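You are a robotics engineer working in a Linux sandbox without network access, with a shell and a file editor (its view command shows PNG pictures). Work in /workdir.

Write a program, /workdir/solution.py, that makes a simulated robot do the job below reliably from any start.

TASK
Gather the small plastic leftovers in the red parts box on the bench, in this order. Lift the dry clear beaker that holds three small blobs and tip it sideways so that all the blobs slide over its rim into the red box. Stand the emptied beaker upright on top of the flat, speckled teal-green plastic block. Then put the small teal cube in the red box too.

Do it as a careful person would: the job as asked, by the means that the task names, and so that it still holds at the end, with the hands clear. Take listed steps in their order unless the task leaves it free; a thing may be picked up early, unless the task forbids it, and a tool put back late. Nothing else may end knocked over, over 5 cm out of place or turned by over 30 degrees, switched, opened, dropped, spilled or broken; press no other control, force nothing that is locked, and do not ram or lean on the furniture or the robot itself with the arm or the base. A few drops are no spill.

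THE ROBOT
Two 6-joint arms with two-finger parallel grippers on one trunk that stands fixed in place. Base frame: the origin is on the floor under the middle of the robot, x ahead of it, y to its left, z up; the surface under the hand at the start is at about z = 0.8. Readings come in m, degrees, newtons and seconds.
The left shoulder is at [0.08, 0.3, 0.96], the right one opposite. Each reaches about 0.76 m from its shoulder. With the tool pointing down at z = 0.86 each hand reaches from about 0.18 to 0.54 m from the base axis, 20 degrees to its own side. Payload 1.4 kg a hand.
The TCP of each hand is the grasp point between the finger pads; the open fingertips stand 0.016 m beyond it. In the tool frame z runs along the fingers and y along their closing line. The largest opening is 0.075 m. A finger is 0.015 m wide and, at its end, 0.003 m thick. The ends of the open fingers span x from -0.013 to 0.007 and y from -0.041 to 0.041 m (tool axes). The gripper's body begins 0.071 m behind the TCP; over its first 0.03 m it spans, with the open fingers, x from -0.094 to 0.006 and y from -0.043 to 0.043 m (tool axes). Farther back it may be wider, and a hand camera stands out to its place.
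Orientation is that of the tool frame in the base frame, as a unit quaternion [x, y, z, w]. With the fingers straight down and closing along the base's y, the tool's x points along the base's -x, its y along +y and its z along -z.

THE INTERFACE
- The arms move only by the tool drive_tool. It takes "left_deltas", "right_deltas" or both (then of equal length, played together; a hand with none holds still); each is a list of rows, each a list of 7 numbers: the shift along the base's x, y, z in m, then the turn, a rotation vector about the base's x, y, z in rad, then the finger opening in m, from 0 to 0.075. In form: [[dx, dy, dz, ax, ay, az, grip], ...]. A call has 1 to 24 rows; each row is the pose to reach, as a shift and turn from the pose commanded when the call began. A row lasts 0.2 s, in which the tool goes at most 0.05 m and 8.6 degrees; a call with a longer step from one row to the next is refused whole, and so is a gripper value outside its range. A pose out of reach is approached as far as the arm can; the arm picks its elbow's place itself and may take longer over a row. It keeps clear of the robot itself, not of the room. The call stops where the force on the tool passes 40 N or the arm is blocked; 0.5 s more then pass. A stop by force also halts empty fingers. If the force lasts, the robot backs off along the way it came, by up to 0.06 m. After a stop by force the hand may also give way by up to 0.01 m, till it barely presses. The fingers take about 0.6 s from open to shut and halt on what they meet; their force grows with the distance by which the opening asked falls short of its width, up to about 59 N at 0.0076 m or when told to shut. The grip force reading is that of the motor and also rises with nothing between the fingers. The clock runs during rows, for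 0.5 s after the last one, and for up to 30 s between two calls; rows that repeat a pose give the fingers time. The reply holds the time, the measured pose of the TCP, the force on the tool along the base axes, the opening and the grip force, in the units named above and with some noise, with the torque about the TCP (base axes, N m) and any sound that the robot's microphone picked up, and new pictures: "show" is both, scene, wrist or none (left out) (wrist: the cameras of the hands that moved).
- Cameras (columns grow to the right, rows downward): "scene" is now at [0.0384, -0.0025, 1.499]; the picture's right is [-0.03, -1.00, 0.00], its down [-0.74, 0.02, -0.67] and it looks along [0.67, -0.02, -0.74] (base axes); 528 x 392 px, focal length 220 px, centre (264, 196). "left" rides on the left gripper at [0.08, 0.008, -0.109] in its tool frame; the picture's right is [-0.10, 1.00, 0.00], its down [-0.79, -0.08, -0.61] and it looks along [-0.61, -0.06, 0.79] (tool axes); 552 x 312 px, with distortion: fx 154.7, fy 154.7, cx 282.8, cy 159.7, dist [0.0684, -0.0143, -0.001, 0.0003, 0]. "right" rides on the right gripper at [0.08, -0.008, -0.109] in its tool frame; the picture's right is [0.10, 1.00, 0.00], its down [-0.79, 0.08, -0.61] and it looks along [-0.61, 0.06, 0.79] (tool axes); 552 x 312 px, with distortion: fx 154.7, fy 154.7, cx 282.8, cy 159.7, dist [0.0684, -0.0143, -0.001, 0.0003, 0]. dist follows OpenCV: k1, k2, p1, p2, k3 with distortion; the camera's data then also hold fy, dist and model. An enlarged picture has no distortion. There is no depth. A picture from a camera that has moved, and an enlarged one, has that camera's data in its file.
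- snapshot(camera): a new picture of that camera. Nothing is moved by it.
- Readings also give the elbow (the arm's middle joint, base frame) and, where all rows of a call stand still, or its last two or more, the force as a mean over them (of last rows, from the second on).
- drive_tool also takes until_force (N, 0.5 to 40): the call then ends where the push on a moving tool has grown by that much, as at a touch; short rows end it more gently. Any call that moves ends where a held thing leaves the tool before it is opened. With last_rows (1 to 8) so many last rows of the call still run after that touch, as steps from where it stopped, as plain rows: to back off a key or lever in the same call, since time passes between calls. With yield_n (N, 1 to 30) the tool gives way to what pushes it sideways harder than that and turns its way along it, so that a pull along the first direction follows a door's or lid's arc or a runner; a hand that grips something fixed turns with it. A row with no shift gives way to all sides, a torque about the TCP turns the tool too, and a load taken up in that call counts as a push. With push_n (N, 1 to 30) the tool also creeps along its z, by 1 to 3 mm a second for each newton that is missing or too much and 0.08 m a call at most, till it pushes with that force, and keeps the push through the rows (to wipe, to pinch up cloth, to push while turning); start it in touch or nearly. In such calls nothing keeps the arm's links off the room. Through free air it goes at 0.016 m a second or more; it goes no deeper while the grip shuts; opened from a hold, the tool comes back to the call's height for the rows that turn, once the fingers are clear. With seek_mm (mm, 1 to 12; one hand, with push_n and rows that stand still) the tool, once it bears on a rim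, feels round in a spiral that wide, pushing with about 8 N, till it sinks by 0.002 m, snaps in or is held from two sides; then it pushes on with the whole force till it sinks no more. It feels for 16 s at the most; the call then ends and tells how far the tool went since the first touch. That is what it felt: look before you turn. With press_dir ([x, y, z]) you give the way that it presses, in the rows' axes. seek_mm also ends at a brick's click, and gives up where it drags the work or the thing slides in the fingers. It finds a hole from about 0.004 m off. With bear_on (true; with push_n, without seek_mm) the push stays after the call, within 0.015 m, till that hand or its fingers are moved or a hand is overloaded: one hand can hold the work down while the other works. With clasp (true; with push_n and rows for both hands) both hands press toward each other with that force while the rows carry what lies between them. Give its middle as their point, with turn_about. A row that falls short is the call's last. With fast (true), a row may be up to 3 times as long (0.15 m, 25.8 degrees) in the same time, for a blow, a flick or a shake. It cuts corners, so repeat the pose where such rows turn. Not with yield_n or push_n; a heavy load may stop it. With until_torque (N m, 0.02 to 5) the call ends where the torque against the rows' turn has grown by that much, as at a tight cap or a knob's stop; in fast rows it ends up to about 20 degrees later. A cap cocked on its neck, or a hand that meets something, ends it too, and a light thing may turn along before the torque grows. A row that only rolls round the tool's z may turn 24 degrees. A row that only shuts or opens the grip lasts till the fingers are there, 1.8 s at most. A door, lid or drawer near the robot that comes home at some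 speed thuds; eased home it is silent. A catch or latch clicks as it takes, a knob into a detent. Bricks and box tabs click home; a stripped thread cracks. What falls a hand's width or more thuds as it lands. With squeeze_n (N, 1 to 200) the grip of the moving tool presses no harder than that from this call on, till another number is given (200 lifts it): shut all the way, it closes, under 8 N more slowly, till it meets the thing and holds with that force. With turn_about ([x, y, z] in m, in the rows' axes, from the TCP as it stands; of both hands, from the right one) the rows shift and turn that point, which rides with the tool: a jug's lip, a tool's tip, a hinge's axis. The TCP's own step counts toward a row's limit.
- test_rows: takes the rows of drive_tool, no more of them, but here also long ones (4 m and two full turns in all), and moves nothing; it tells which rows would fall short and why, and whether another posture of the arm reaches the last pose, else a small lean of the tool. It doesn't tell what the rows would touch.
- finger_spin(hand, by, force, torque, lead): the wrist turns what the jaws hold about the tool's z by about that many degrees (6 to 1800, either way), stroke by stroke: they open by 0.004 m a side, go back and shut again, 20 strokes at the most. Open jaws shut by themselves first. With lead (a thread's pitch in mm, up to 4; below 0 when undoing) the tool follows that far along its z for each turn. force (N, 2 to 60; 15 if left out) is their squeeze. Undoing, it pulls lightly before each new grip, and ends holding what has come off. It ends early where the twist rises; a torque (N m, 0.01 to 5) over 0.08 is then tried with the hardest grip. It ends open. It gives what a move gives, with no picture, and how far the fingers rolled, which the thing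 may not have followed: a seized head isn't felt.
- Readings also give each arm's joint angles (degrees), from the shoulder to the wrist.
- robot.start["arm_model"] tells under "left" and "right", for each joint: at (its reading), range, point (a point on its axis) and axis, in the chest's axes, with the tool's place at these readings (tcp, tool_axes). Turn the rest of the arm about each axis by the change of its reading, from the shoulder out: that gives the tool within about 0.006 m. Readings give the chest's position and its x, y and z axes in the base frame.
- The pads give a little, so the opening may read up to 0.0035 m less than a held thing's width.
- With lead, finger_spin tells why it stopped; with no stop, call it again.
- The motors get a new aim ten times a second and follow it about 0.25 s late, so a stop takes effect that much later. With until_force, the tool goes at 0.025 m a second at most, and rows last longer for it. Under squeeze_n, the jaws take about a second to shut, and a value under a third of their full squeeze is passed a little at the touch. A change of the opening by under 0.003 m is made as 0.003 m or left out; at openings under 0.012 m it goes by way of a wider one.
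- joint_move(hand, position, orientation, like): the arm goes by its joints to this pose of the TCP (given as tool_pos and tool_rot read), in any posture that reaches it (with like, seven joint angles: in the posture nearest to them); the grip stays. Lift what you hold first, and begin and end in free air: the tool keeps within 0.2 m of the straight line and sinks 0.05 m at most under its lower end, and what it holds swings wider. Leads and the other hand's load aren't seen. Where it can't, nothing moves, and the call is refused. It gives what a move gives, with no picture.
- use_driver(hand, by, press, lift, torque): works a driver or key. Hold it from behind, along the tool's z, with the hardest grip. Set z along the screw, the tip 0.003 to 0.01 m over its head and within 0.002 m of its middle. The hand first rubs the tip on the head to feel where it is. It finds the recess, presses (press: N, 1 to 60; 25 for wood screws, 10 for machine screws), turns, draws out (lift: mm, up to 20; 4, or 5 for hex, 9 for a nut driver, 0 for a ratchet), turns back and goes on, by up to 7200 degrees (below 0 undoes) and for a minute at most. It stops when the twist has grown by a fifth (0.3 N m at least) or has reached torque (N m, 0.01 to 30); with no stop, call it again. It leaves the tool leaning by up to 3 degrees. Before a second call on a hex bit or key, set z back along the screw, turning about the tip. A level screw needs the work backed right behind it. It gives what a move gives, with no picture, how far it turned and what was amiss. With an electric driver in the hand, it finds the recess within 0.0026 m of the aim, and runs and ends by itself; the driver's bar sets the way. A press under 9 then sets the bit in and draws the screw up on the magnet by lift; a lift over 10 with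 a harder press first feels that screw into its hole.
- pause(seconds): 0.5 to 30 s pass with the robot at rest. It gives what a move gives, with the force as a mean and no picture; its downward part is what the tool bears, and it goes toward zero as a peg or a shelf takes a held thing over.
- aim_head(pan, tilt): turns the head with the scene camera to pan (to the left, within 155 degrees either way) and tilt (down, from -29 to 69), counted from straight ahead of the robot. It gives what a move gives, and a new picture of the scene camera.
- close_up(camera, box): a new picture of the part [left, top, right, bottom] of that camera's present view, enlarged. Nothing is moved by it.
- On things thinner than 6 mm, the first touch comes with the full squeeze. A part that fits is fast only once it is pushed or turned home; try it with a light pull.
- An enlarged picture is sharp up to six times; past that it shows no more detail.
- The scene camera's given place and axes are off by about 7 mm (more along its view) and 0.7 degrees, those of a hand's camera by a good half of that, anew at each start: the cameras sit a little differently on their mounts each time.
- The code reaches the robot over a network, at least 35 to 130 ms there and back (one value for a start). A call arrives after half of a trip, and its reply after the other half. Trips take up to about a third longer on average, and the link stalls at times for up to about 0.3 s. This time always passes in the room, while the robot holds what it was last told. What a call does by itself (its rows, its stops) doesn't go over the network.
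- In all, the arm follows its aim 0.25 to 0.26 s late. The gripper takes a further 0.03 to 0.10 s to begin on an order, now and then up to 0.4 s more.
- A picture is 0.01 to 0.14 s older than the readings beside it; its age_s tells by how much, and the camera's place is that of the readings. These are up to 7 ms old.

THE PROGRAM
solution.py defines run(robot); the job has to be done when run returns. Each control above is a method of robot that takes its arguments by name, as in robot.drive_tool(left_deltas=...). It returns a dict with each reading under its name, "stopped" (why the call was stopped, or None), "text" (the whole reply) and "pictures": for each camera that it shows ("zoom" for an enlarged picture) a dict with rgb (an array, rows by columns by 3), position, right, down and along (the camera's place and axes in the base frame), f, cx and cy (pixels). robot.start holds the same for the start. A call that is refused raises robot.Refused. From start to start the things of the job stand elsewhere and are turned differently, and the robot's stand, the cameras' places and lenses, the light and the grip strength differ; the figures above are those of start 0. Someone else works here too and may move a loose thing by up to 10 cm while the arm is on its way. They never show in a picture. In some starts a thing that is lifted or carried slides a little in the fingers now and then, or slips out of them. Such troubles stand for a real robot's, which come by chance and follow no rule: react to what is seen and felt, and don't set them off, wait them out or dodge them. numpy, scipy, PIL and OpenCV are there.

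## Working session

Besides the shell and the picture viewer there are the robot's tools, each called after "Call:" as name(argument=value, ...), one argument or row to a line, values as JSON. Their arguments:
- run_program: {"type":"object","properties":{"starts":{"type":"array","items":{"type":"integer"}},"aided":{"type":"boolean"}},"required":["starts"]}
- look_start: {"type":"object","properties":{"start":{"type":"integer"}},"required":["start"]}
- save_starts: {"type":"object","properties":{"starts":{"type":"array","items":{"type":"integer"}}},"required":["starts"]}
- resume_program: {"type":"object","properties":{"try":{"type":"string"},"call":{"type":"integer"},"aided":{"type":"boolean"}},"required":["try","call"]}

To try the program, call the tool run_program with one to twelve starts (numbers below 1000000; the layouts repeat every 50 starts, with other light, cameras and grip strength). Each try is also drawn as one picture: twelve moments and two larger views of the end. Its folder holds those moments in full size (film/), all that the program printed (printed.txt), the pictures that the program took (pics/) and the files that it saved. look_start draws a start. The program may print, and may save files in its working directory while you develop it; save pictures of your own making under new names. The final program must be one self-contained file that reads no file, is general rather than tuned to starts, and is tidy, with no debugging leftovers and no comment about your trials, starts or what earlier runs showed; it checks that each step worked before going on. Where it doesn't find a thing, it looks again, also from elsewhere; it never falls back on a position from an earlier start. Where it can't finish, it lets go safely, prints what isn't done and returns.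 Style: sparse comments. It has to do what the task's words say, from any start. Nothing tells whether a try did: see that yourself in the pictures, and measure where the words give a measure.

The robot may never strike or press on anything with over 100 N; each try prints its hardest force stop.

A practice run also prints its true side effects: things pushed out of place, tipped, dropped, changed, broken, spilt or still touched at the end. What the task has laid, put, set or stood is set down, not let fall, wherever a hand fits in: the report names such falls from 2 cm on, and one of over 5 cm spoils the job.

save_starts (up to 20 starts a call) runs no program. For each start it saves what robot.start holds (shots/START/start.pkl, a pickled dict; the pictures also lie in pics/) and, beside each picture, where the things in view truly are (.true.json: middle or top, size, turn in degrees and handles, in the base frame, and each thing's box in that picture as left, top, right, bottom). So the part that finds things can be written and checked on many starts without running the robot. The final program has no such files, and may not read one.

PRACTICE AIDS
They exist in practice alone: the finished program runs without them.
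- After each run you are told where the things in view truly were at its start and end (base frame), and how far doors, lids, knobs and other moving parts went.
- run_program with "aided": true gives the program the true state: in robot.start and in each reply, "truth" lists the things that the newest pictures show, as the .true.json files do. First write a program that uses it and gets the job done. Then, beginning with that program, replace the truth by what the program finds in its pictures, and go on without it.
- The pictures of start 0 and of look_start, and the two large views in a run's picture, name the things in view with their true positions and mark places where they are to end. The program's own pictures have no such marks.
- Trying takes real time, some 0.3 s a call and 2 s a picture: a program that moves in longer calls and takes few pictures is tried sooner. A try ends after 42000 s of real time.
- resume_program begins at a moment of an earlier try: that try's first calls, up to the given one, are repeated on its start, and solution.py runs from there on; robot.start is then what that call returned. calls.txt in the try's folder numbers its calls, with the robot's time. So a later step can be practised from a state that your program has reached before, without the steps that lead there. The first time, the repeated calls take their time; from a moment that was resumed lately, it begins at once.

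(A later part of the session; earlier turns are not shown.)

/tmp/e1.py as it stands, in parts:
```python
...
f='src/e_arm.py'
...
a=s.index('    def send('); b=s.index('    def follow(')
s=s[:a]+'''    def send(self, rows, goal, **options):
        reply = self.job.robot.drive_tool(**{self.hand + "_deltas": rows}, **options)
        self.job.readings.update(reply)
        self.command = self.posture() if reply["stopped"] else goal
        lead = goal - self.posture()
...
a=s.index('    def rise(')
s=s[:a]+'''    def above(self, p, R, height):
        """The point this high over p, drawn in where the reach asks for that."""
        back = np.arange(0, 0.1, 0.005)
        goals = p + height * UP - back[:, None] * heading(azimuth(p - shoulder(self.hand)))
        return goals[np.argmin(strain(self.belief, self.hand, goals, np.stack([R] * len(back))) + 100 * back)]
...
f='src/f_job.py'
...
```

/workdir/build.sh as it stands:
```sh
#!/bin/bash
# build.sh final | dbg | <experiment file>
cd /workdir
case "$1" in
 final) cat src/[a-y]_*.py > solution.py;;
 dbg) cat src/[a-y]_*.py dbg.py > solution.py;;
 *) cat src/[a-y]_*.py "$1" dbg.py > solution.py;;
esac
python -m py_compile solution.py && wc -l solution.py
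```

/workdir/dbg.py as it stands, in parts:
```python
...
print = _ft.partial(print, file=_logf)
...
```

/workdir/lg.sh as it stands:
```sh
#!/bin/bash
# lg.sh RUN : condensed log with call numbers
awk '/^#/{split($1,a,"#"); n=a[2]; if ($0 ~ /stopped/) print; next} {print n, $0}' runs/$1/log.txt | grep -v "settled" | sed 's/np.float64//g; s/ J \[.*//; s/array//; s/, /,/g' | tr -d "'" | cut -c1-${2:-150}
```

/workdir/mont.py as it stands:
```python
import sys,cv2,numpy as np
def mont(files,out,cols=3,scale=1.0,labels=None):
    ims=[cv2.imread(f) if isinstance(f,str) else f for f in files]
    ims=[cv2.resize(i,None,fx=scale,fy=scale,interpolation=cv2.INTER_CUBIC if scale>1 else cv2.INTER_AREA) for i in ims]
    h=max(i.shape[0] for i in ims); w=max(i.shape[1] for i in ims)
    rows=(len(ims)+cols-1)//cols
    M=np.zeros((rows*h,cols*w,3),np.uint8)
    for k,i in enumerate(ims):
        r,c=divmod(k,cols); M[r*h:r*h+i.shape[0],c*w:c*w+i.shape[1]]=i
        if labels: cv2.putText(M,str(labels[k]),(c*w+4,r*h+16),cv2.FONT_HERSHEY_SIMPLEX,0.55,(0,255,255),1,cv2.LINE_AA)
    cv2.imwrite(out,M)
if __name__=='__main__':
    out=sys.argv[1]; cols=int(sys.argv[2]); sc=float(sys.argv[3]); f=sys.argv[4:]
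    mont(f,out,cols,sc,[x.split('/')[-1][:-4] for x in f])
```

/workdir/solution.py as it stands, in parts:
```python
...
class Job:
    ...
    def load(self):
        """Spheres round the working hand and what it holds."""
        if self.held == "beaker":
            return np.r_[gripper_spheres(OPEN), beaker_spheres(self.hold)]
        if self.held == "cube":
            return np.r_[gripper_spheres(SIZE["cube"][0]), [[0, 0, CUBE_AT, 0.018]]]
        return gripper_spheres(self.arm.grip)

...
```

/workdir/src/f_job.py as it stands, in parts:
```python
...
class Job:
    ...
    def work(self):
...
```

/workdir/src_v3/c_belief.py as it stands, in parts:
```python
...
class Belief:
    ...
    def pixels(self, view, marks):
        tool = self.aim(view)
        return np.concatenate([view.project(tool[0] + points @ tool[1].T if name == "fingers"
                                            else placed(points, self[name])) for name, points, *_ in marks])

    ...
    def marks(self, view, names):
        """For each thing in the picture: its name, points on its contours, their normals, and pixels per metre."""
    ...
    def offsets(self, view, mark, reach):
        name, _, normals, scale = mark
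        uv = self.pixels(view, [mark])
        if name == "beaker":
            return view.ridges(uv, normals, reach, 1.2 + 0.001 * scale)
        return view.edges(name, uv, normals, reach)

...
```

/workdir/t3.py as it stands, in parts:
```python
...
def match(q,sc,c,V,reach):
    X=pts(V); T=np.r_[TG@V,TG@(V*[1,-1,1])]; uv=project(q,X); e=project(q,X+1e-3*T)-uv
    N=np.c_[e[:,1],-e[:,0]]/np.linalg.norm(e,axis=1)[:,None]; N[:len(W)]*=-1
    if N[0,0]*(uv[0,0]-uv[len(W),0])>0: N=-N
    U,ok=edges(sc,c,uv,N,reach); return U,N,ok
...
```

View /workdir/v/a.png

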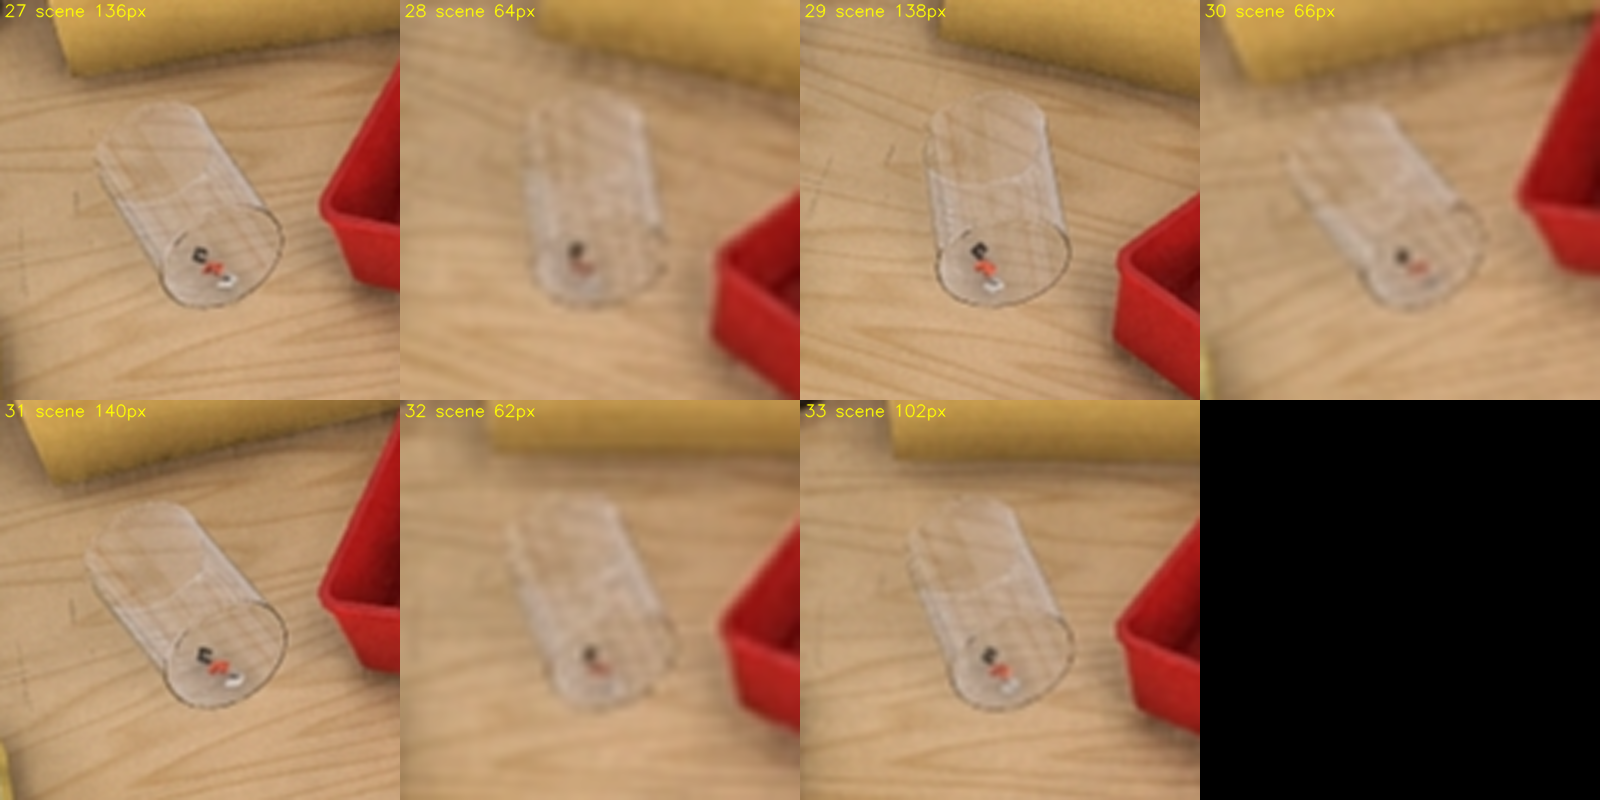

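```bash
cd /workdir && python - <<'E'
import glob,re
for d in sorted(glob.glob('runs/01[234]_start*')):
    t=open(d+'/log.txt').read()
    pb=re.findall(r'plan_beaker \(.(\w+).*pitch=(\d+)',t)[1::2]
    H=[(float(a),float(c),float(p)) for a,b,c,p in re.findall(r'hold \[\s*(\S+)\s+(\S+)\s+(\S+?)\s*\] (\S+)',t)]
    g=re.findall(r'gap (0.06\d*) ([\d.]+)',t)[:1]
    print(d[5:].replace('start',''),[h[0]+p for h,p in pb],g,'slip' if 'held thing' in t else '',' '.join(f'{a:.0f},{c:.0f},{p:.0f}' for a,c,p in H))
E
```

```text
012_1 ['r32'] [('0.0687', '26.6')]  0,60,32 0,60,32 -0,60,36 -0,62,41 -0,61,40 0,61,40
012_10 ['l26'] [('0.0678', '29.6')]  0,65,24 1,66,26 2,65,24 1,65,25 0,65,25 1,64,28
012_11 ['l26'] [('0.0682', '29.1')]  -2,66,26 -3,66,26 -2,66,23 -3,67,23 -2,66,25 -2,66,24
012_28 ['r26', 'r26'] [('0.0688', '25.6')] slip -2,61,24 -2,61,27 -2,61,25 -2,61,26 -2,62,28 -3,63,34 -3,63,33 -3,63,32 -5,64,33 -5,64,33 -5,64,32
012_31 ['r26', 'r26'] [('0.0686', '28.4')] slip -1,65,24 -1,65,24 -1,65,26 -2,66,31 -2,66,31 -4,66,33 -4,67,38 -4,70,40 -1,71,44
012_33 ['r20'] [('0.0683', '26.9')]  -4,74,19 -3,74,22 -3,74,19 -4,74,18 -3,73,20 -4,73,19
013_10 ['l26'] [('0.0678', '29.8')]  -1,63,25 -1,64,28 1,64,28 -2,64,31 -2,64,33 -2,64,32
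013_12 ['r32'] [('0.0695', '26.4')]  -2,64,31 0,64,32 2,64,34 0,64,36 2,64,38 1,64,37
013_13 ['r32'] [('0.0688', '26.0')]  -1,61,31 -0,61,33 0,63,35 -0,62,40 -0,63,40 1,62,40
013_31 ['r26'] [('0.0686', '28.7')]  -0,64,26 -1,64,26 -2,64,26 -2,65,25 0,63,29 -8,80,40 -9,82,39 -9,82,39
013_32 ['r26'] [('0.068', '27.4')]  0,64,28 -0,65,26 -0,65,26 -1,66,28 -0,65,28 -0,65,28
013_36 ['r32'] [('0.069', '26.2')]  0,64,31 2,63,34 2,64,33 5,64,34 5,64,34 5,64,33
013_4 ['r32'] [('0.0682', '27.4')]  -2,57,31 -2,57,32 -1,57,30 -2,57,33 -2,58,35 -2,57,33
013_6 ['l32'] [('0.0699', '26.7')]  -4,61,29 -3,62,30 -2,62,30 -4,62,30 -3,63,32 -3,62,31
013_7 ['r32'] [('0.0693', '25.5')]  -1,62,31 -1,61,33 -1,62,30 -2,62,33 -1,62,31 -1,62,30
013_9 ['r26'] [('0.0683', '27.5')]  -1,64,25 -0,63,28 0,63,26 -2,64,26 -1,64,29 -1,64,28
014_0 ['r32'] [('0.0678', '30.1')]  1,63,31 2,63,30 1,63,29 1,64,29 0,64,32 0,64,30
014_14 ['r32'] [('0.0678', '27.1')]  -2,60,31 -1,60,34 -1,60,31 -2,61,30 -1,60,32 -1,60,31
014_15 ['r32'] [('0.068', '27.6')]  -2,59,32 0,59,35 -2,59,38 -3,60,41 -2,59,40 -2,59,39
014_16 ['r26'] [('0.0691', '27.5')]  -2,63,24 -1,63,28 -0,64,26 -1,63,25 0,64,30 -0,64,29
014_2 ['r32'] [('0.0694', '25.6')]  2,63,32 3,63,32 3,63,30 4,64,32 5,63,34 6,63,32
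014_3 ['l32'] [('0.0679', '28.9')]  -2,60,31 -0,60,33 1,60,30 -2,59,30 -2,59,30 -2,60,30
014_31 ['r26', 'r26'] [('0.0685', '27.7')] slip 1,64,29 0,65,27 2,66,26 2,66,31 2,66,32 3,66,31
014_32 ['r26'] [('0.068', '26.6')] slip 
014_5 ['r32'] [('0.0688', '29.6')]  -0,62,32 -0,61,33 -1,62,30 -0,63,30 -0,62,32 0,62,32
014_8 ['r26', 'r26', 'r26', 'r26'] [('0.0693', '28.4')]  -0,64,27 -1,65,27 0,66,25 -2,68,36 -1,68,38 -1,68,38
```

```bash
cd /workdir && python - <<'E'
import pickle
L=pickle.load(open('runs/014_start32/log.pkl','rb'))
rows=[[round(x,6) for x in r] for r in L[22][1]['right_deltas']]
open('x2_t.py','w').write(f'''ROWS={rows}
def run(robot):
    def show(r):
        t=[t for t in r["truth"] if t["name"]=="lab beaker"]
        print(r["time_s"],r["right_tool_pos"],r["right_finger_gap"],r["right_grasp_force"],t and (t[0]["centre"],t[0].get("tilt")),(r["stopped"] or "")[:50])
        return r["stopped"]
    show(robot.drive_tool(right_deltas=[[0.0]*7]*5,squeeze_n=FORCE))
    for k in range(REP):
        if show(robot.drive_tool(right_deltas=ROWS)): break
        if show(robot.drive_tool(right_deltas=[[-0.8*x for x in r[:6]]+[0] for r in ROWS])): break
        if show(robot.drive_tool(right_deltas=[[-0.2*x for x in r[:6]]+[0] for r in ROWS])): break
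    show(robot.pause(seconds=1))
''')
E
(echo "FORCE=30;REP=2"; cat x2_t.py) > solution.py
```

```text
(no output)
```

Call:
resume_program(
  try="014_start32",
  call=20,
  aided=true,
)

```text
start 32: the program ran to its end; ended at 44 s after 3 calls; force stops 0; side effects: none; picture: runs/015_start32/film.png
truly, at the start (base frame, m): lab beaker middle [0.637, 0.048, 0.847], turned 73.0 degrees; red parts box middle [0.741, -0.144, 0.83], turned 59.0 degrees; printed block middle [0.365, 0.016, 0.811], turned 88.0 degrees; test cube middle [0.545, -0.145, 0.812], turned 148.0 degrees; laptop lid middle [0.554, -0.436, 0.813], turned to -0.0 degrees (shut 0.0, open 125.0); laptop middle [0.554, -0.436, 0.805], turned -90.0 degrees; sponge middle [0.66, 0.18, 0.816]; printed bracket middle [0.679, -0.131, 0.821], turned 109.0 degrees; used print sheet middle [0.718, 0.375, 0.801], turned -90.0 degrees; cable comb middle [0.751, -0.127, 0.811], turned 84.0 degrees; printed bracket middle [0.782, -0.192, 0.821], turned 59.0 degrees; printed pot middle [0.755, 0.54, 0.822], turned -90.0 degrees
truly, at the end (base frame, m): lab beaker middle [0.638, 0.048, 0.847], turned 84.0 degrees; red parts box middle [0.741, -0.144, 0.83], turned 59.0 degrees; printed block middle [0.365, 0.016, 0.811], turned 88.0 degrees; test cube middle [0.545, -0.145, 0.812], turned 148.0 degrees; sponge middle [0.66, 0.18, 0.816]; glue stick middle [0.86, 0.2, 0.848], turned -90.0 degrees; pliers handle middle [0.917, -0.069, 0.876], turned to 0.0 degrees (shut 0.0, open 28.0); printed bracket middle [0.782, -0.192, 0.821], turned 59.0 degrees; small pliers middle [0.917, -0.091, 0.86], turned -90.0 degrees; used print sheet middle [0.718, 0.375, 0.801], turned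 -90.0 degrees; beaker of water middle [0.9, 0.285, 0.847], turned -90.0 degrees; plywood caddy middle [0.973, -0.05, 0.833], turned -90.0 degrees; coiled usb lead middle [0.973, -0.119, 0.866], turned 1.0 degrees; pen pot middle [0.99, 0.18, 0.849], turned -90.0 degrees; roll of black tape middle [1.028, -0.015, 0.961], turned -90.0 degrees
truly, parts that move: laptop lid turns from 0 (shut) to 125 (open) degrees: -0 at the start, -0 to -0 on the way, -0 at the end; pliers handle turns from 0 (shut) to 28 (open) degrees: 0 at the start, 0 to 0 on the way, 0 at the end
39.7 [0.6339, 0.0526, 0.8772] 0.068 26.8 ([0.637, 0.049, 0.848], 0) 
41.9 [0.634, 0.0518, 0.9626] 0.0432 0.1 ([0.643, 0.05, 0.851], 5) stopped in row 6 (right hand): the held thing left
43.5 [0.6334, 0.0532, 0.9633] 0.0011 0.0 ([0.638, 0.048, 0.847], 0)
```

```bash
cd /workdir && (echo "FORCE=55;REP=2"; cat x2_t.py) > solution.py
```

```text
(no output)
```

Call:
resume_program(
  try="014_start32",
  call=20,
  aided=true,
)

```text
start 32: the program ran to its end; ended at 52 s after 8 calls; force stops 0; side effects: beaker is still touched; picture: runs/016_start32/film.png
truly, at the start (base frame, m): lab beaker middle [0.637, 0.048, 0.847], turned 73.0 degrees; red parts box middle [0.741, -0.144, 0.83], turned 59.0 degrees; printed block middle [0.365, 0.016, 0.811], turned 88.0 degrees; test cube middle [0.545, -0.145, 0.812], turned 148.0 degrees; laptop lid middle [0.554, -0.436, 0.813], turned to -0.0 degrees (shut 0.0, open 125.0); laptop middle [0.554, -0.436, 0.805], turned -90.0 degrees; sponge middle [0.66, 0.18, 0.816]; printed bracket middle [0.679, -0.131, 0.821], turned 109.0 degrees; used print sheet middle [0.718, 0.375, 0.801], turned -90.0 degrees; cable comb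 middle [0.751, -0.127, 0.811], turned 84.0 degrees; printed bracket middle [0.782, -0.192, 0.821], turned 59.0 degrees; printed pot middle [0.755, 0.54, 0.822], turned -90.0 degrees
truly, at the end (base frame, m): lab beaker middle [0.637, 0.047, 0.849], turned 75.0 degrees; red parts box middle [0.741, -0.144, 0.83], turned 59.0 degrees; printed block middle [0.365, 0.016, 0.811], turned 88.0 degrees; test cube middle [0.545, -0.145, 0.812], turned 148.0 degrees; sponge middle [0.66, 0.18, 0.816]; cable comb middle [0.751, -0.127, 0.811], turned 84.0 degrees; glue stick middle [0.86, 0.2, 0.848], turned -90.0 degrees; printed bracket middle [0.782, -0.192, 0.821], turned 59.0 degrees; pliers handle middle [0.917, -0.069, 0.876], turned to 0.0 degrees (shut 0.0, open 28.0); small pliers middle [0.917, -0.091, 0.86], turned -90.0 degrees; short coiled lead middle [0.973, 0.038, 0.811], turned -90.0 degrees; short coiled lead middle [0.977, 0.032, 0.826], turned -20.0 degrees; used print sheet middle [0.718, 0.375, 0.801], turned -90.0 degrees; beaker of water middle [0.9, 0.285, 0.847], turned -90.0 degrees; plywood caddy middle [0.973, -0.05, 0.833], turned -90.0 degrees; coiled usb lead middle [0.973, -0.119, 0.866], turned 1.0 degrees
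truly, parts that move: laptop lid turns from 0 (shut) to 125 (open) degrees: -0 at the start, -0 to -0 on the way, -0 at the end; pliers handle turns from 0 (shut) to 28 (open) degrees: 0 at the start, 0 to 0 on the way, 0 at the end
39.5 [0.634, 0.0524, 0.8771] 0.068 53.9 ([0.637, 0.049, 0.848], 0) 
41.3 [0.6311, 0.0497, 0.9517] 0.068 53.8 ([0.632, 0.046, 0.921], 2) 
43.1 [0.6313, 0.0501, 0.8893] 0.068 53.6 ([0.633, 0.046, 0.859], 2) 
44.9 [0.6331, 0.0514, 0.8778] 0.068 53.5 ([0.635, 0.047, 0.848], 1) 
46.6 [0.6309, 0.0492, 0.9518] 0.0677 51.4 ([0.633, 0.046, 0.92], 1) 
48.4 [0.631, 0.0494, 0.8893] 0.0677 52.4 ([0.634, 0.045, 0.859], 2) 
50.2 [0.6331, 0.0511, 0.8789] 0.0677 52.0 ([0.637, 0.047, 0.849], 3) 
51.7 [0.6332, 0.0511, 0.8789] 0.0677 52.0 ([0.637, 0.047, 0.849], 3)
```

```bash
cd /workdir && (echo "FORCE=12;REP=2"; cat x2_t.py) > solution.py
```

```text
(no output)
```

Call:
resume_program(
  try="014_start32",
  call=20,
  aided=true,
)

```text
start 32: the program ran to its end; ended at 52 s after 8 calls; force stops 0; side effects: beaker is still touched; picture: runs/017_start32/film.png
truly, at the start (base frame, m): lab beaker middle [0.637, 0.048, 0.847], turned 73.0 degrees; red parts box middle [0.741, -0.144, 0.83], turned 59.0 degrees; printed block middle [0.365, 0.016, 0.811], turned 88.0 degrees; test cube middle [0.545, -0.145, 0.812], turned 148.0 degrees; laptop lid middle [0.554, -0.436, 0.813], turned to -0.0 degrees (shut 0.0, open 125.0); laptop middle [0.554, -0.436, 0.805], turned -90.0 degrees; sponge middle [0.66, 0.18, 0.816]; printed bracket middle [0.679, -0.131, 0.821], turned 109.0 degrees; used print sheet middle [0.718, 0.375, 0.801], turned -90.0 degrees; cable comb middle [0.751, -0.127, 0.811], turned 84.0 degrees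; printed bracket middle [0.782, -0.192, 0.821], turned 59.0 degrees; printed pot middle [0.755, 0.54, 0.822], turned -90.0 degrees
truly, at the end (base frame, m): lab beaker middle [0.637, 0.048, 0.848], turned 73.0 degrees; red parts box middle [0.741, -0.144, 0.83], turned 59.0 degrees; printed block middle [0.365, 0.016, 0.811], turned 88.0 degrees; test cube middle [0.545, -0.145, 0.812], turned 148.0 degrees; sponge middle [0.66, 0.18, 0.816]; cable comb middle [0.751, -0.127, 0.811], turned 84.0 degrees; glue stick middle [0.86, 0.2, 0.848], turned -90.0 degrees; printed bracket middle [0.782, -0.192, 0.821], turned 59.0 degrees; pliers handle middle [0.917, -0.069, 0.876], turned to 0.0 degrees (shut 0.0, open 28.0); small pliers middle [0.917, -0.091, 0.86], turned -90.0 degrees; short coiled lead middle [0.973, 0.038, 0.811], turned -90.0 degrees; short coiled lead middle [0.977, 0.032, 0.826], turned -20.0 degrees; used print sheet middle [0.718, 0.375, 0.801], turned -90.0 degrees; beaker of water middle [0.9, 0.285, 0.847], turned -90.0 degrees; plywood caddy middle [0.973, -0.05, 0.833], turned -90.0 degrees; coiled usb lead middle [0.973, -0.119, 0.866], turned 1.0 degrees
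truly, parts that move: laptop lid turns from 0 (shut) to 125 (open) degrees: -0 at the start, -0 to -0 on the way, -0 at the end; pliers handle turns from 0 (shut) to 28 (open) degrees: 0 at the start, 0 to 0 on the way, 0 at the end
39.9 [0.6339, 0.0523, 0.8768] 0.0684 13.3 ([0.637, 0.049, 0.848], 0) 
41.7 [0.6309, 0.0494, 0.9501] 0.0684 13.1 ([0.633, 0.045, 0.919], 2) 
43.5 [0.6313, 0.0494, 0.8896] 0.0684 13.0 ([0.634, 0.046, 0.86], 1) 
45.2 [0.6335, 0.051, 0.8772] 0.0684 12.9 ([0.636, 0.047, 0.848], 1) 
47.0 [0.6309, 0.0489, 0.9511] 0.0684 12.5 ([0.633, 0.045, 0.92], 2) 
48.8 [0.6304, 0.0492, 0.8882] 0.0684 13.5 ([0.633, 0.045, 0.859], 1) 
50.6 [0.6336, 0.0512, 0.877] 0.0684 13.1 ([0.637, 0.048, 0.848], 0) 
52.1 [0.6337, 0.0512, 0.877] 0.0684 13.1 ([0.637, 0.048, 0.848], 0)
```

```bash
cd /workdir && sed -i 's/^    def show(r):/    def show(r):\n        if not r["stopped"] and r["right_finger_gap"]>.06 and r["right_tool_pos"][2]<.94: return/' x2_t.py && (echo "FORCE=30;REP=3"; cat x2_t.py) > solution.py
```

```text
(no output)
```

Call:
resume_program(
  try="014_start32",
  call=20,
  aided=true,
)

```text
start 32: the program ran to its end; ended at 57 s after 11 calls; force stops 0; side effects: beaker is still touched; picture: runs/018_start32/film.png
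truly, at the start (base frame, m): lab beaker middle [0.637, 0.048, 0.847], turned 73.0 degrees; red parts box middle [0.741, -0.144, 0.83], turned 59.0 degrees; printed block middle [0.365, 0.016, 0.811], turned 88.0 degrees; test cube middle [0.545, -0.145, 0.812], turned 148.0 degrees; laptop lid middle [0.554, -0.436, 0.813], turned to -0.0 degrees (shut 0.0, open 125.0); laptop middle [0.554, -0.436, 0.805], turned -90.0 degrees; sponge middle [0.66, 0.18, 0.816]; printed bracket middle [0.679, -0.131, 0.821], turned 109.0 degrees; used print sheet middle [0.718, 0.375, 0.801], turned -90.0 degrees; cable comb middle [0.751, -0.127, 0.811], turned 84.0 degrees; printed bracket middle [0.782, -0.192, 0.821], turned 59.0 degrees; printed pot middle [0.755, 0.54, 0.822], turned -90.0 degrees
truly, at the end (base frame, m): lab beaker middle [0.637, 0.047, 0.848], turned 73.0 degrees; red parts box middle [0.741, -0.144, 0.83], turned 59.0 degrees; printed block middle [0.365, 0.016, 0.811], turned 88.0 degrees; test cube middle [0.545, -0.145, 0.812], turned 148.0 degrees; sponge middle [0.66, 0.18, 0.816]; cable comb middle [0.751, -0.127, 0.811], turned 84.0 degrees; glue stick middle [0.86, 0.2, 0.848], turned -90.0 degrees; printed bracket middle [0.782, -0.192, 0.821], turned 59.0 degrees; pliers handle middle [0.917, -0.069, 0.876], turned to 0.0 degrees (shut 0.0, open 28.0); small pliers middle [0.917, -0.091, 0.86], turned -90.0 degrees; short coiled lead middle [0.973, 0.038, 0.811], turned -90.0 degrees; short coiled lead middle [0.977, 0.032, 0.826], turned -20.0 degrees; used print sheet middle [0.718, 0.375, 0.801], turned -90.0 degrees; beaker of water middle [0.9, 0.285, 0.847], turned -90.0 degrees; plywood caddy middle [0.973, -0.05, 0.833], turned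 -90.0 degrees; coiled usb lead middle [0.973, -0.119, 0.866], turned 1.0 degrees
truly, parts that move: laptop lid turns from 0 (shut) to 125 (open) degrees: -0 at the start, -0 to -0 on the way, -0 at the end; pliers handle turns from 0 (shut) to 28 (open) degrees: 0 at the start, 0 to 0 on the way, 0 at the end
41.5 [0.6306, 0.0498, 0.9508] 0.068 26.7 ([0.632, 0.046, 0.92], 2) 
46.8 [0.6309, 0.0488, 0.952] 0.068 26.3 ([0.633, 0.045, 0.921], 2) 
52.1 [0.6308, 0.0484, 0.9507] 0.068 26.8 ([0.632, 0.045, 0.919], 2)
```

```bash
cd /workdir && (echo "FORCE=12;REP=3"; cat x2_t.py) > solution.py
```

```text
(no output)
```

Call:
resume_program(
  try="014_start32",
  call=20,
  aided=true,
)

```text
start 32: the program ran to its end; ended at 57 s after 11 calls; force stops 0; side effects: beaker is still touched; picture: runs/019_start32/film.png
truly, at the start (base frame, m): lab beaker middle [0.637, 0.048, 0.847], turned 73.0 degrees; red parts box middle [0.741, -0.144, 0.83], turned 59.0 degrees; printed block middle [0.365, 0.016, 0.811], turned 88.0 degrees; test cube middle [0.545, -0.145, 0.812], turned 148.0 degrees; laptop lid middle [0.554, -0.436, 0.813], turned to -0.0 degrees (shut 0.0, open 125.0); laptop middle [0.554, -0.436, 0.805], turned -90.0 degrees; sponge middle [0.66, 0.18, 0.816]; printed bracket middle [0.679, -0.131, 0.821], turned 109.0 degrees; used print sheet middle [0.718, 0.375, 0.801], turned -90.0 degrees; cable comb middle [0.751, -0.127, 0.811], turned 84.0 degrees; printed bracket middle [0.782, -0.192, 0.821], turned 59.0 degrees; printed pot middle [0.755, 0.54, 0.822], turned -90.0 degrees
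truly, at the end (base frame, m): lab beaker middle [0.636, 0.046, 0.848], turned 75.0 degrees; red parts box middle [0.741, -0.144, 0.83], turned 59.0 degrees; printed block middle [0.365, 0.016, 0.811], turned 88.0 degrees; test cube middle [0.545, -0.145, 0.812], turned 148.0 degrees; sponge middle [0.66, 0.18, 0.816]; cable comb middle [0.751, -0.127, 0.811], turned 84.0 degrees; glue stick middle [0.86, 0.2, 0.848], turned -90.0 degrees; printed bracket middle [0.782, -0.192, 0.821], turned 59.0 degrees; pliers handle middle [0.917, -0.069, 0.876], turned to 0.0 degrees (shut 0.0, open 28.0); small pliers middle [0.917, -0.091, 0.86], turned -90.0 degrees; short coiled lead middle [0.973, 0.038, 0.811], turned -90.0 degrees; short coiled lead middle [0.977, 0.032, 0.826], turned -20.0 degrees; used print sheet middle [0.718, 0.375, 0.801], turned -90.0 degrees; beaker of water middle [0.9, 0.285, 0.847], turned -90.0 degrees; plywood caddy middle [0.973, -0.05, 0.833], turned -90.0 degrees; coiled usb lead middle [0.973, -0.119, 0.866], turned 1.0 degrees
truly, parts that move: laptop lid turns from 0 (shut) to 125 (open) degrees: -0 at the start, -0 to -0 on the way, -0 at the end; pliers handle turns from 0 (shut) to 28 (open) degrees: 0 at the start, 0 to 0 on the way, 0 at the end
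41.7 [0.6309, 0.0494, 0.9501] 0.0684 13.1 ([0.633, 0.045, 0.919], 2) 
47.0 [0.6309, 0.0489, 0.9511] 0.0684 12.5 ([0.633, 0.045, 0.92], 2) 
52.3 [0.6305, 0.0485, 0.9511] 0.068 11.2 ([0.632, 0.044, 0.92], 1)
```

```bash
cd /workdir && (echo "FORCE=50;REP=3"; cat x2_t.py) > solution.py
```

```text
(no output)
```

Call:
resume_program(
  try="014_start32",
  call=20,
  aided=true,
)

```text
start 32: the program ran to its end; ended at 57 s after 11 calls; force stops 0; side effects: beaker is still touched; picture: runs/020_start32/film.png
truly, at the start (base frame, m): lab beaker middle [0.637, 0.048, 0.847], turned 73.0 degrees; red parts box middle [0.741, -0.144, 0.83], turned 59.0 degrees; printed block middle [0.365, 0.016, 0.811], turned 88.0 degrees; test cube middle [0.545, -0.145, 0.812], turned 148.0 degrees; laptop lid middle [0.554, -0.436, 0.813], turned to -0.0 degrees (shut 0.0, open 125.0); laptop middle [0.554, -0.436, 0.805], turned -90.0 degrees; sponge middle [0.66, 0.18, 0.816]; printed bracket middle [0.679, -0.131, 0.821], turned 109.0 degrees; used print sheet middle [0.718, 0.375, 0.801], turned -90.0 degrees; cable comb middle [0.751, -0.127, 0.811], turned 84.0 degrees; printed bracket middle [0.782, -0.192, 0.821], turned 59.0 degrees; printed pot middle [0.755, 0.54, 0.822], turned -90.0 degrees
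truly, at the end (base frame, m): lab beaker middle [0.637, 0.047, 0.849], turned 75.0 degrees; red parts box middle [0.741, -0.144, 0.83], turned 59.0 degrees; printed block middle [0.365, 0.016, 0.811], turned 88.0 degrees; test cube middle [0.545, -0.145, 0.812], turned 148.0 degrees; sponge middle [0.66, 0.18, 0.816]; cable comb middle [0.751, -0.127, 0.811], turned 84.0 degrees; glue stick middle [0.86, 0.2, 0.848], turned -90.0 degrees; printed bracket middle [0.782, -0.192, 0.821], turned 59.0 degrees; pliers handle middle [0.917, -0.069, 0.876], turned to 0.0 degrees (shut 0.0, open 28.0); small pliers middle [0.917, -0.091, 0.86], turned -90.0 degrees; short coiled lead middle [0.973, 0.038, 0.811], turned -90.0 degrees; short coiled lead middle [0.977, 0.032, 0.826], turned -20.0 degrees; used print sheet middle [0.718, 0.375, 0.801], turned -90.0 degrees; beaker of water middle [0.9, 0.285, 0.847], turned -90.0 degrees; plywood caddy middle [0.973, -0.05, 0.833], turned -90.0 degrees; coiled usb lead middle [0.973, -0.119, 0.866], turned 1.0 degrees
truly, parts that move: laptop lid turns from 0 (shut) to 125 (open) degrees: -0 at the start, -0 to -0 on the way, -0 at the end; pliers handle turns from 0 (shut) to 28 (open) degrees: 0 at the start, 0 to 0 on the way, 0 at the end
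41.3 [0.6311, 0.0497, 0.9517] 0.068 53.8 ([0.632, 0.046, 0.921], 2) 
46.6 [0.6309, 0.0492, 0.9518] 0.068 53.3 ([0.632, 0.045, 0.92], 2) 
52.0 [0.6305, 0.0486, 0.9509] 0.068 53.9 ([0.632, 0.045, 0.92], 2)
```

```bash
cd /workdir && ./build.sh dbg; ./lg.sh 014_start8 | sed -n 1,16p; cat > t31.py <<'E'
import rep,sys,numpy as np,cv2
from mont import mont
ns,rb=rep.load(sys.argv[1]); want=list(map(int,sys.argv[2:])); ims=[]
B=ns['Belief']; f=B.agreement
def ag(b,v,names):
    r=f(b,v,names)
    if rb.i in want:
        S=1.4; im=cv2.resize(np.nan_to_num(v.rgb[:,:,::-1]).astype(np.uint8),None,fx=S,fy=S,interpolation=cv2.INTER_CUBIC)
        for m in b.marks(v,names):
            uv=b.pixels(v,[m]); ok=np.abs(b.offsets(v,m,3))<1+0.0008*m[3]
            for u,o in zip(uv*S,ok): cv2.circle(im,(int(u[0]),int(u[1])),2,(0,255,0) if o else (255,0,255),-1)
        ims.append(np.ascontiguousarray(im[::-1,::-1]))
    if rb.i>=max(want): raise KeyboardInterrupt
    return r
B.agreement=ag
try: ns['Job'](rb).work()
except KeyboardInterrupt: pass
mont(ims,'v/a.png',2,1,list(map(str,want)))
E
export OMP_NUM_THREADS=1 OPENBLAS_NUM_THREADS=1; python t31.py 014_start8 7 9 14 18
```

```text
1504 solution.py
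7   survey {box: [0.614,-0.04,91.718],block: [0.422,0.116,36.088],cube: [0.466,-0.112,31.04],beaker: [0.62,0.119,195.0]} 0.0 False
7 == take_beaker
7   plan_beaker (right,Hold(at=([-0.002, 0.   , 0.066]),pitch=26),(20.799549791547477))
9   agree {box: [0.99,0.0,69.0],block: [0.76,0.0,38.0],cube: [1.0,0.0,8.0],beaker: [0.0,0.0,42.0]}
9   plan_beaker (right,Hold(at=([-0.002, 0.   , 0.066]),pitch=26),(20.580151033156177))
11   agree {box: [1.0,0.0,33.0],beaker: [0.36,0.0,42.0]}
14   agree {box: [0.86,0.11,35.0]}
15   glass [-4.2 -1.5  0.6] tilt 2.7 clarity 0.52
18   agree {box: [0.06,0.48,33.0]}
18 Setback: the box is not where it was
23   survey {box: [0.61,-0.047,91.57],block: [0.419,0.111,35.977],cube: [0.463,-0.119,31.265],beaker: [0.617,0.113,195.0]} 0.0 False
23 == take_beaker
23   plan_beaker (right,Hold(at=([-0.002, 0.   , 0.066]),pitch=26),(20.541218408281154))
25   agree {box: [1.0,0.0,75.0],block: [0.76,0.0,38.0],beaker: [0.02,0.0,42.0]}
25   plan_beaker (right,Hold(at=([-0.002, 0.   , 0.066]),pitch=26),(20.51882887028099))
27   agree {box: [1.0,0.0,31.0],beaker: [0.38,0.0,42.0]}
```

View /workdir/v/a.png

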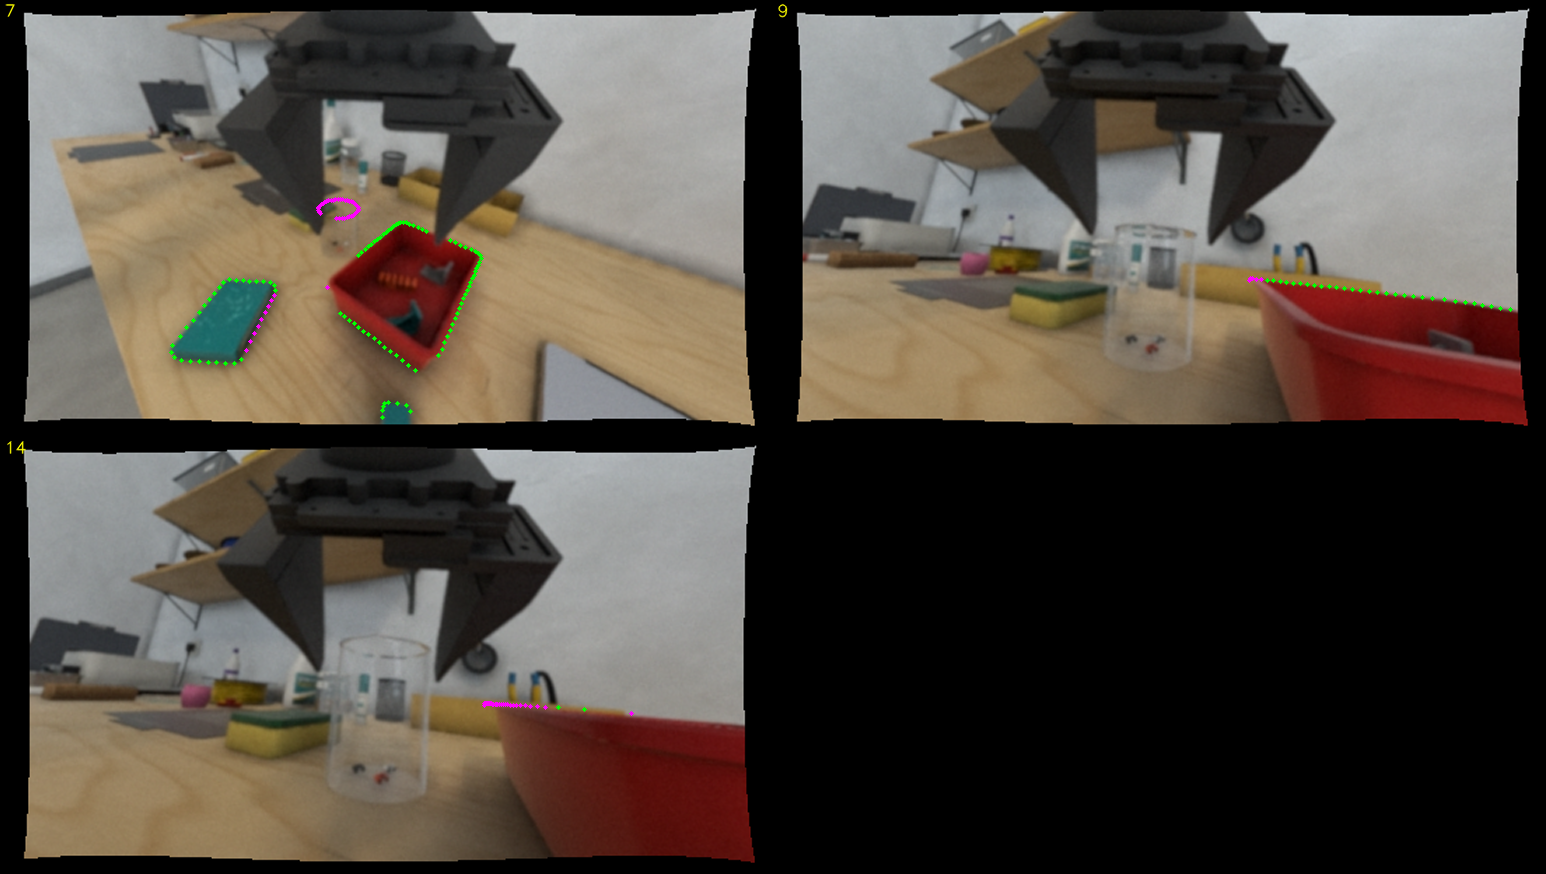

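```bash
cd /workdir && cat > ag.py <<'E'
import glob,re,sys,ast,collections
S=collections.defaultdict(list)
for d in sorted(sum([glob.glob(f'runs/{a}_start*') for a in sys.argv[1:]],[])):
    ph=None;k=0
    for l in open(d+'/log.txt'):
        if l.startswith('=='): ph=l.split()[1];k=0
        m=re.match(r'  agree (\{.*?\})',l)
        if m:
            k+=1
            for n,v in ast.literal_eval(m.group(1)).items(): S[ph,k,n].append((v[0],v[1],int(v[2]),d[5:].replace('start','')))
for key in sorted(S):
    v=S[key]; low=sorted(v)[:4]; bare=[x for x in v if x[1]>.1]
    print(*key,len(v),'low',' '.join(f'{a}/{c}({n})' for a,b,c,n in low if a<.7),'bare',' '.join(f'{b}:{a}/{c}({n})' for a,b,c,n in bare))
E
python ag.py 012 013 014
```

```text
pour 1 block 16 low 0.6/5(014_14) bare 
pour 1 box 29 low  bare 
pour 1 cube 12 low 0.67/18(013_32) bare 
pour 2 block 2 low  bare 
pour 2 box 2 low  bare 
pour 2 cube 1 low  bare 
stand_beaker 1 block 25 low 0.42/31(014_8) 0.67/30(014_5) bare 
stand_beaker 1 box 13 low 0.4/20(014_8) bare 
stand_beaker 1 cube 4 low  bare 
stand_beaker 2 block 25 low  bare 
stand_beaker 2 box 10 low 0.38/13(013_7) bare 
stand_beaker 2 cube 1 low  bare 
stow_cube 1 beaker 3 low 0.58/36(014_8) bare 
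stow_cube 1 block 16 low  bare 
stow_cube 1 box 23 low  bare 
stow_cube 2 block 6 low 0.3/10(014_16) 0.41/27(013_7) bare 
stow_cube 2 box 23 low  bare 
stow_cube 3 block 2 low  bare 
stow_cube 3 box 3 low  bare 
take_beaker 1 beaker 32 low 0.0/42(014_8) 0.02/42(014_8) 0.02/42(014_8) 0.02/42(014_8) bare 
take_beaker 1 block 29 low 0.61/38(013_4) bare 
take_beaker 1 box 32 low  bare 
take_beaker 1 cube 15 low 0.4/5(014_31) bare 
take_beaker 2 beaker 32 low 0.36/42(014_8) 0.38/42(014_8) 0.4/42(014_8) 0.43/42(014_8) bare 
take_beaker 2 block 11 low  bare 
take_beaker 2 box 27 low  bare 
take_beaker 2 cube 2 low  bare 
take_beaker 3 block 17 low 0.62/13(014_5) 0.69/13(013_12) bare 
take_beaker 3 box 32 low 0.56/34(012_33) bare 0.11:0.86/35(014_8) 0.16:0.84/37(014_8) 0.11:0.83/36(014_8)
take_beaker 3 cube 6 low 0.14/7(012_31) 0.14/7(013_31) 0.17/6(014_31) 0.5/4(014_31) bare 
take_beaker 4 block 14 low 0.38/13(013_12) bare 
take_beaker 4 box 32 low 0.06/33(014_8) 0.15/34(014_8) 0.18/33(014_8) 0.5/20(013_12) bare 0.48:0.06/33(014_8) 0.36:0.18/33(014_8) 0.47:0.15/34(014_8) 0.13:0.8/30(014_8)
take_beaker 4 cube 2 low  bare 
take_cube 1 beaker 35 low 0.1/42(014_3) 0.29/42(012_33) 0.29/42(013_13) 0.31/42(014_0) bare 
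take_cube 1 block 35 low 0.55/22(012_1) 0.63/19(013_31) 0.64/22(013_13) 0.68/22(014_31) bare 
take_cube 1 box 37 low  bare 
take_cube 1 cube 26 low  bare 
take_cube 2 beaker 14 low 0.19/42(014_15) 0.21/42(014_3) 0.26/42(013_9) 0.26/42(014_16) bare 
take_cube 2 block 25 low 0.6/5(012_11) 0.63/19(013_36) bare 
take_cube 2 box 25 low  bare 
take_cube 2 cube 25 low  bare 
take_cube 3 block 22 low 0.59/17(013_12) 0.69/26(013_7) bare 
take_cube 3 box 22 low 0.62/56(012_11) bare 
take_cube 3 cube 25 low 0.0/36(012_10) 0.0/36(012_11) 0.68/28(013_13) bare 1.0:0.0/36(012_10) 1.0:0.0/36(012_11)
```

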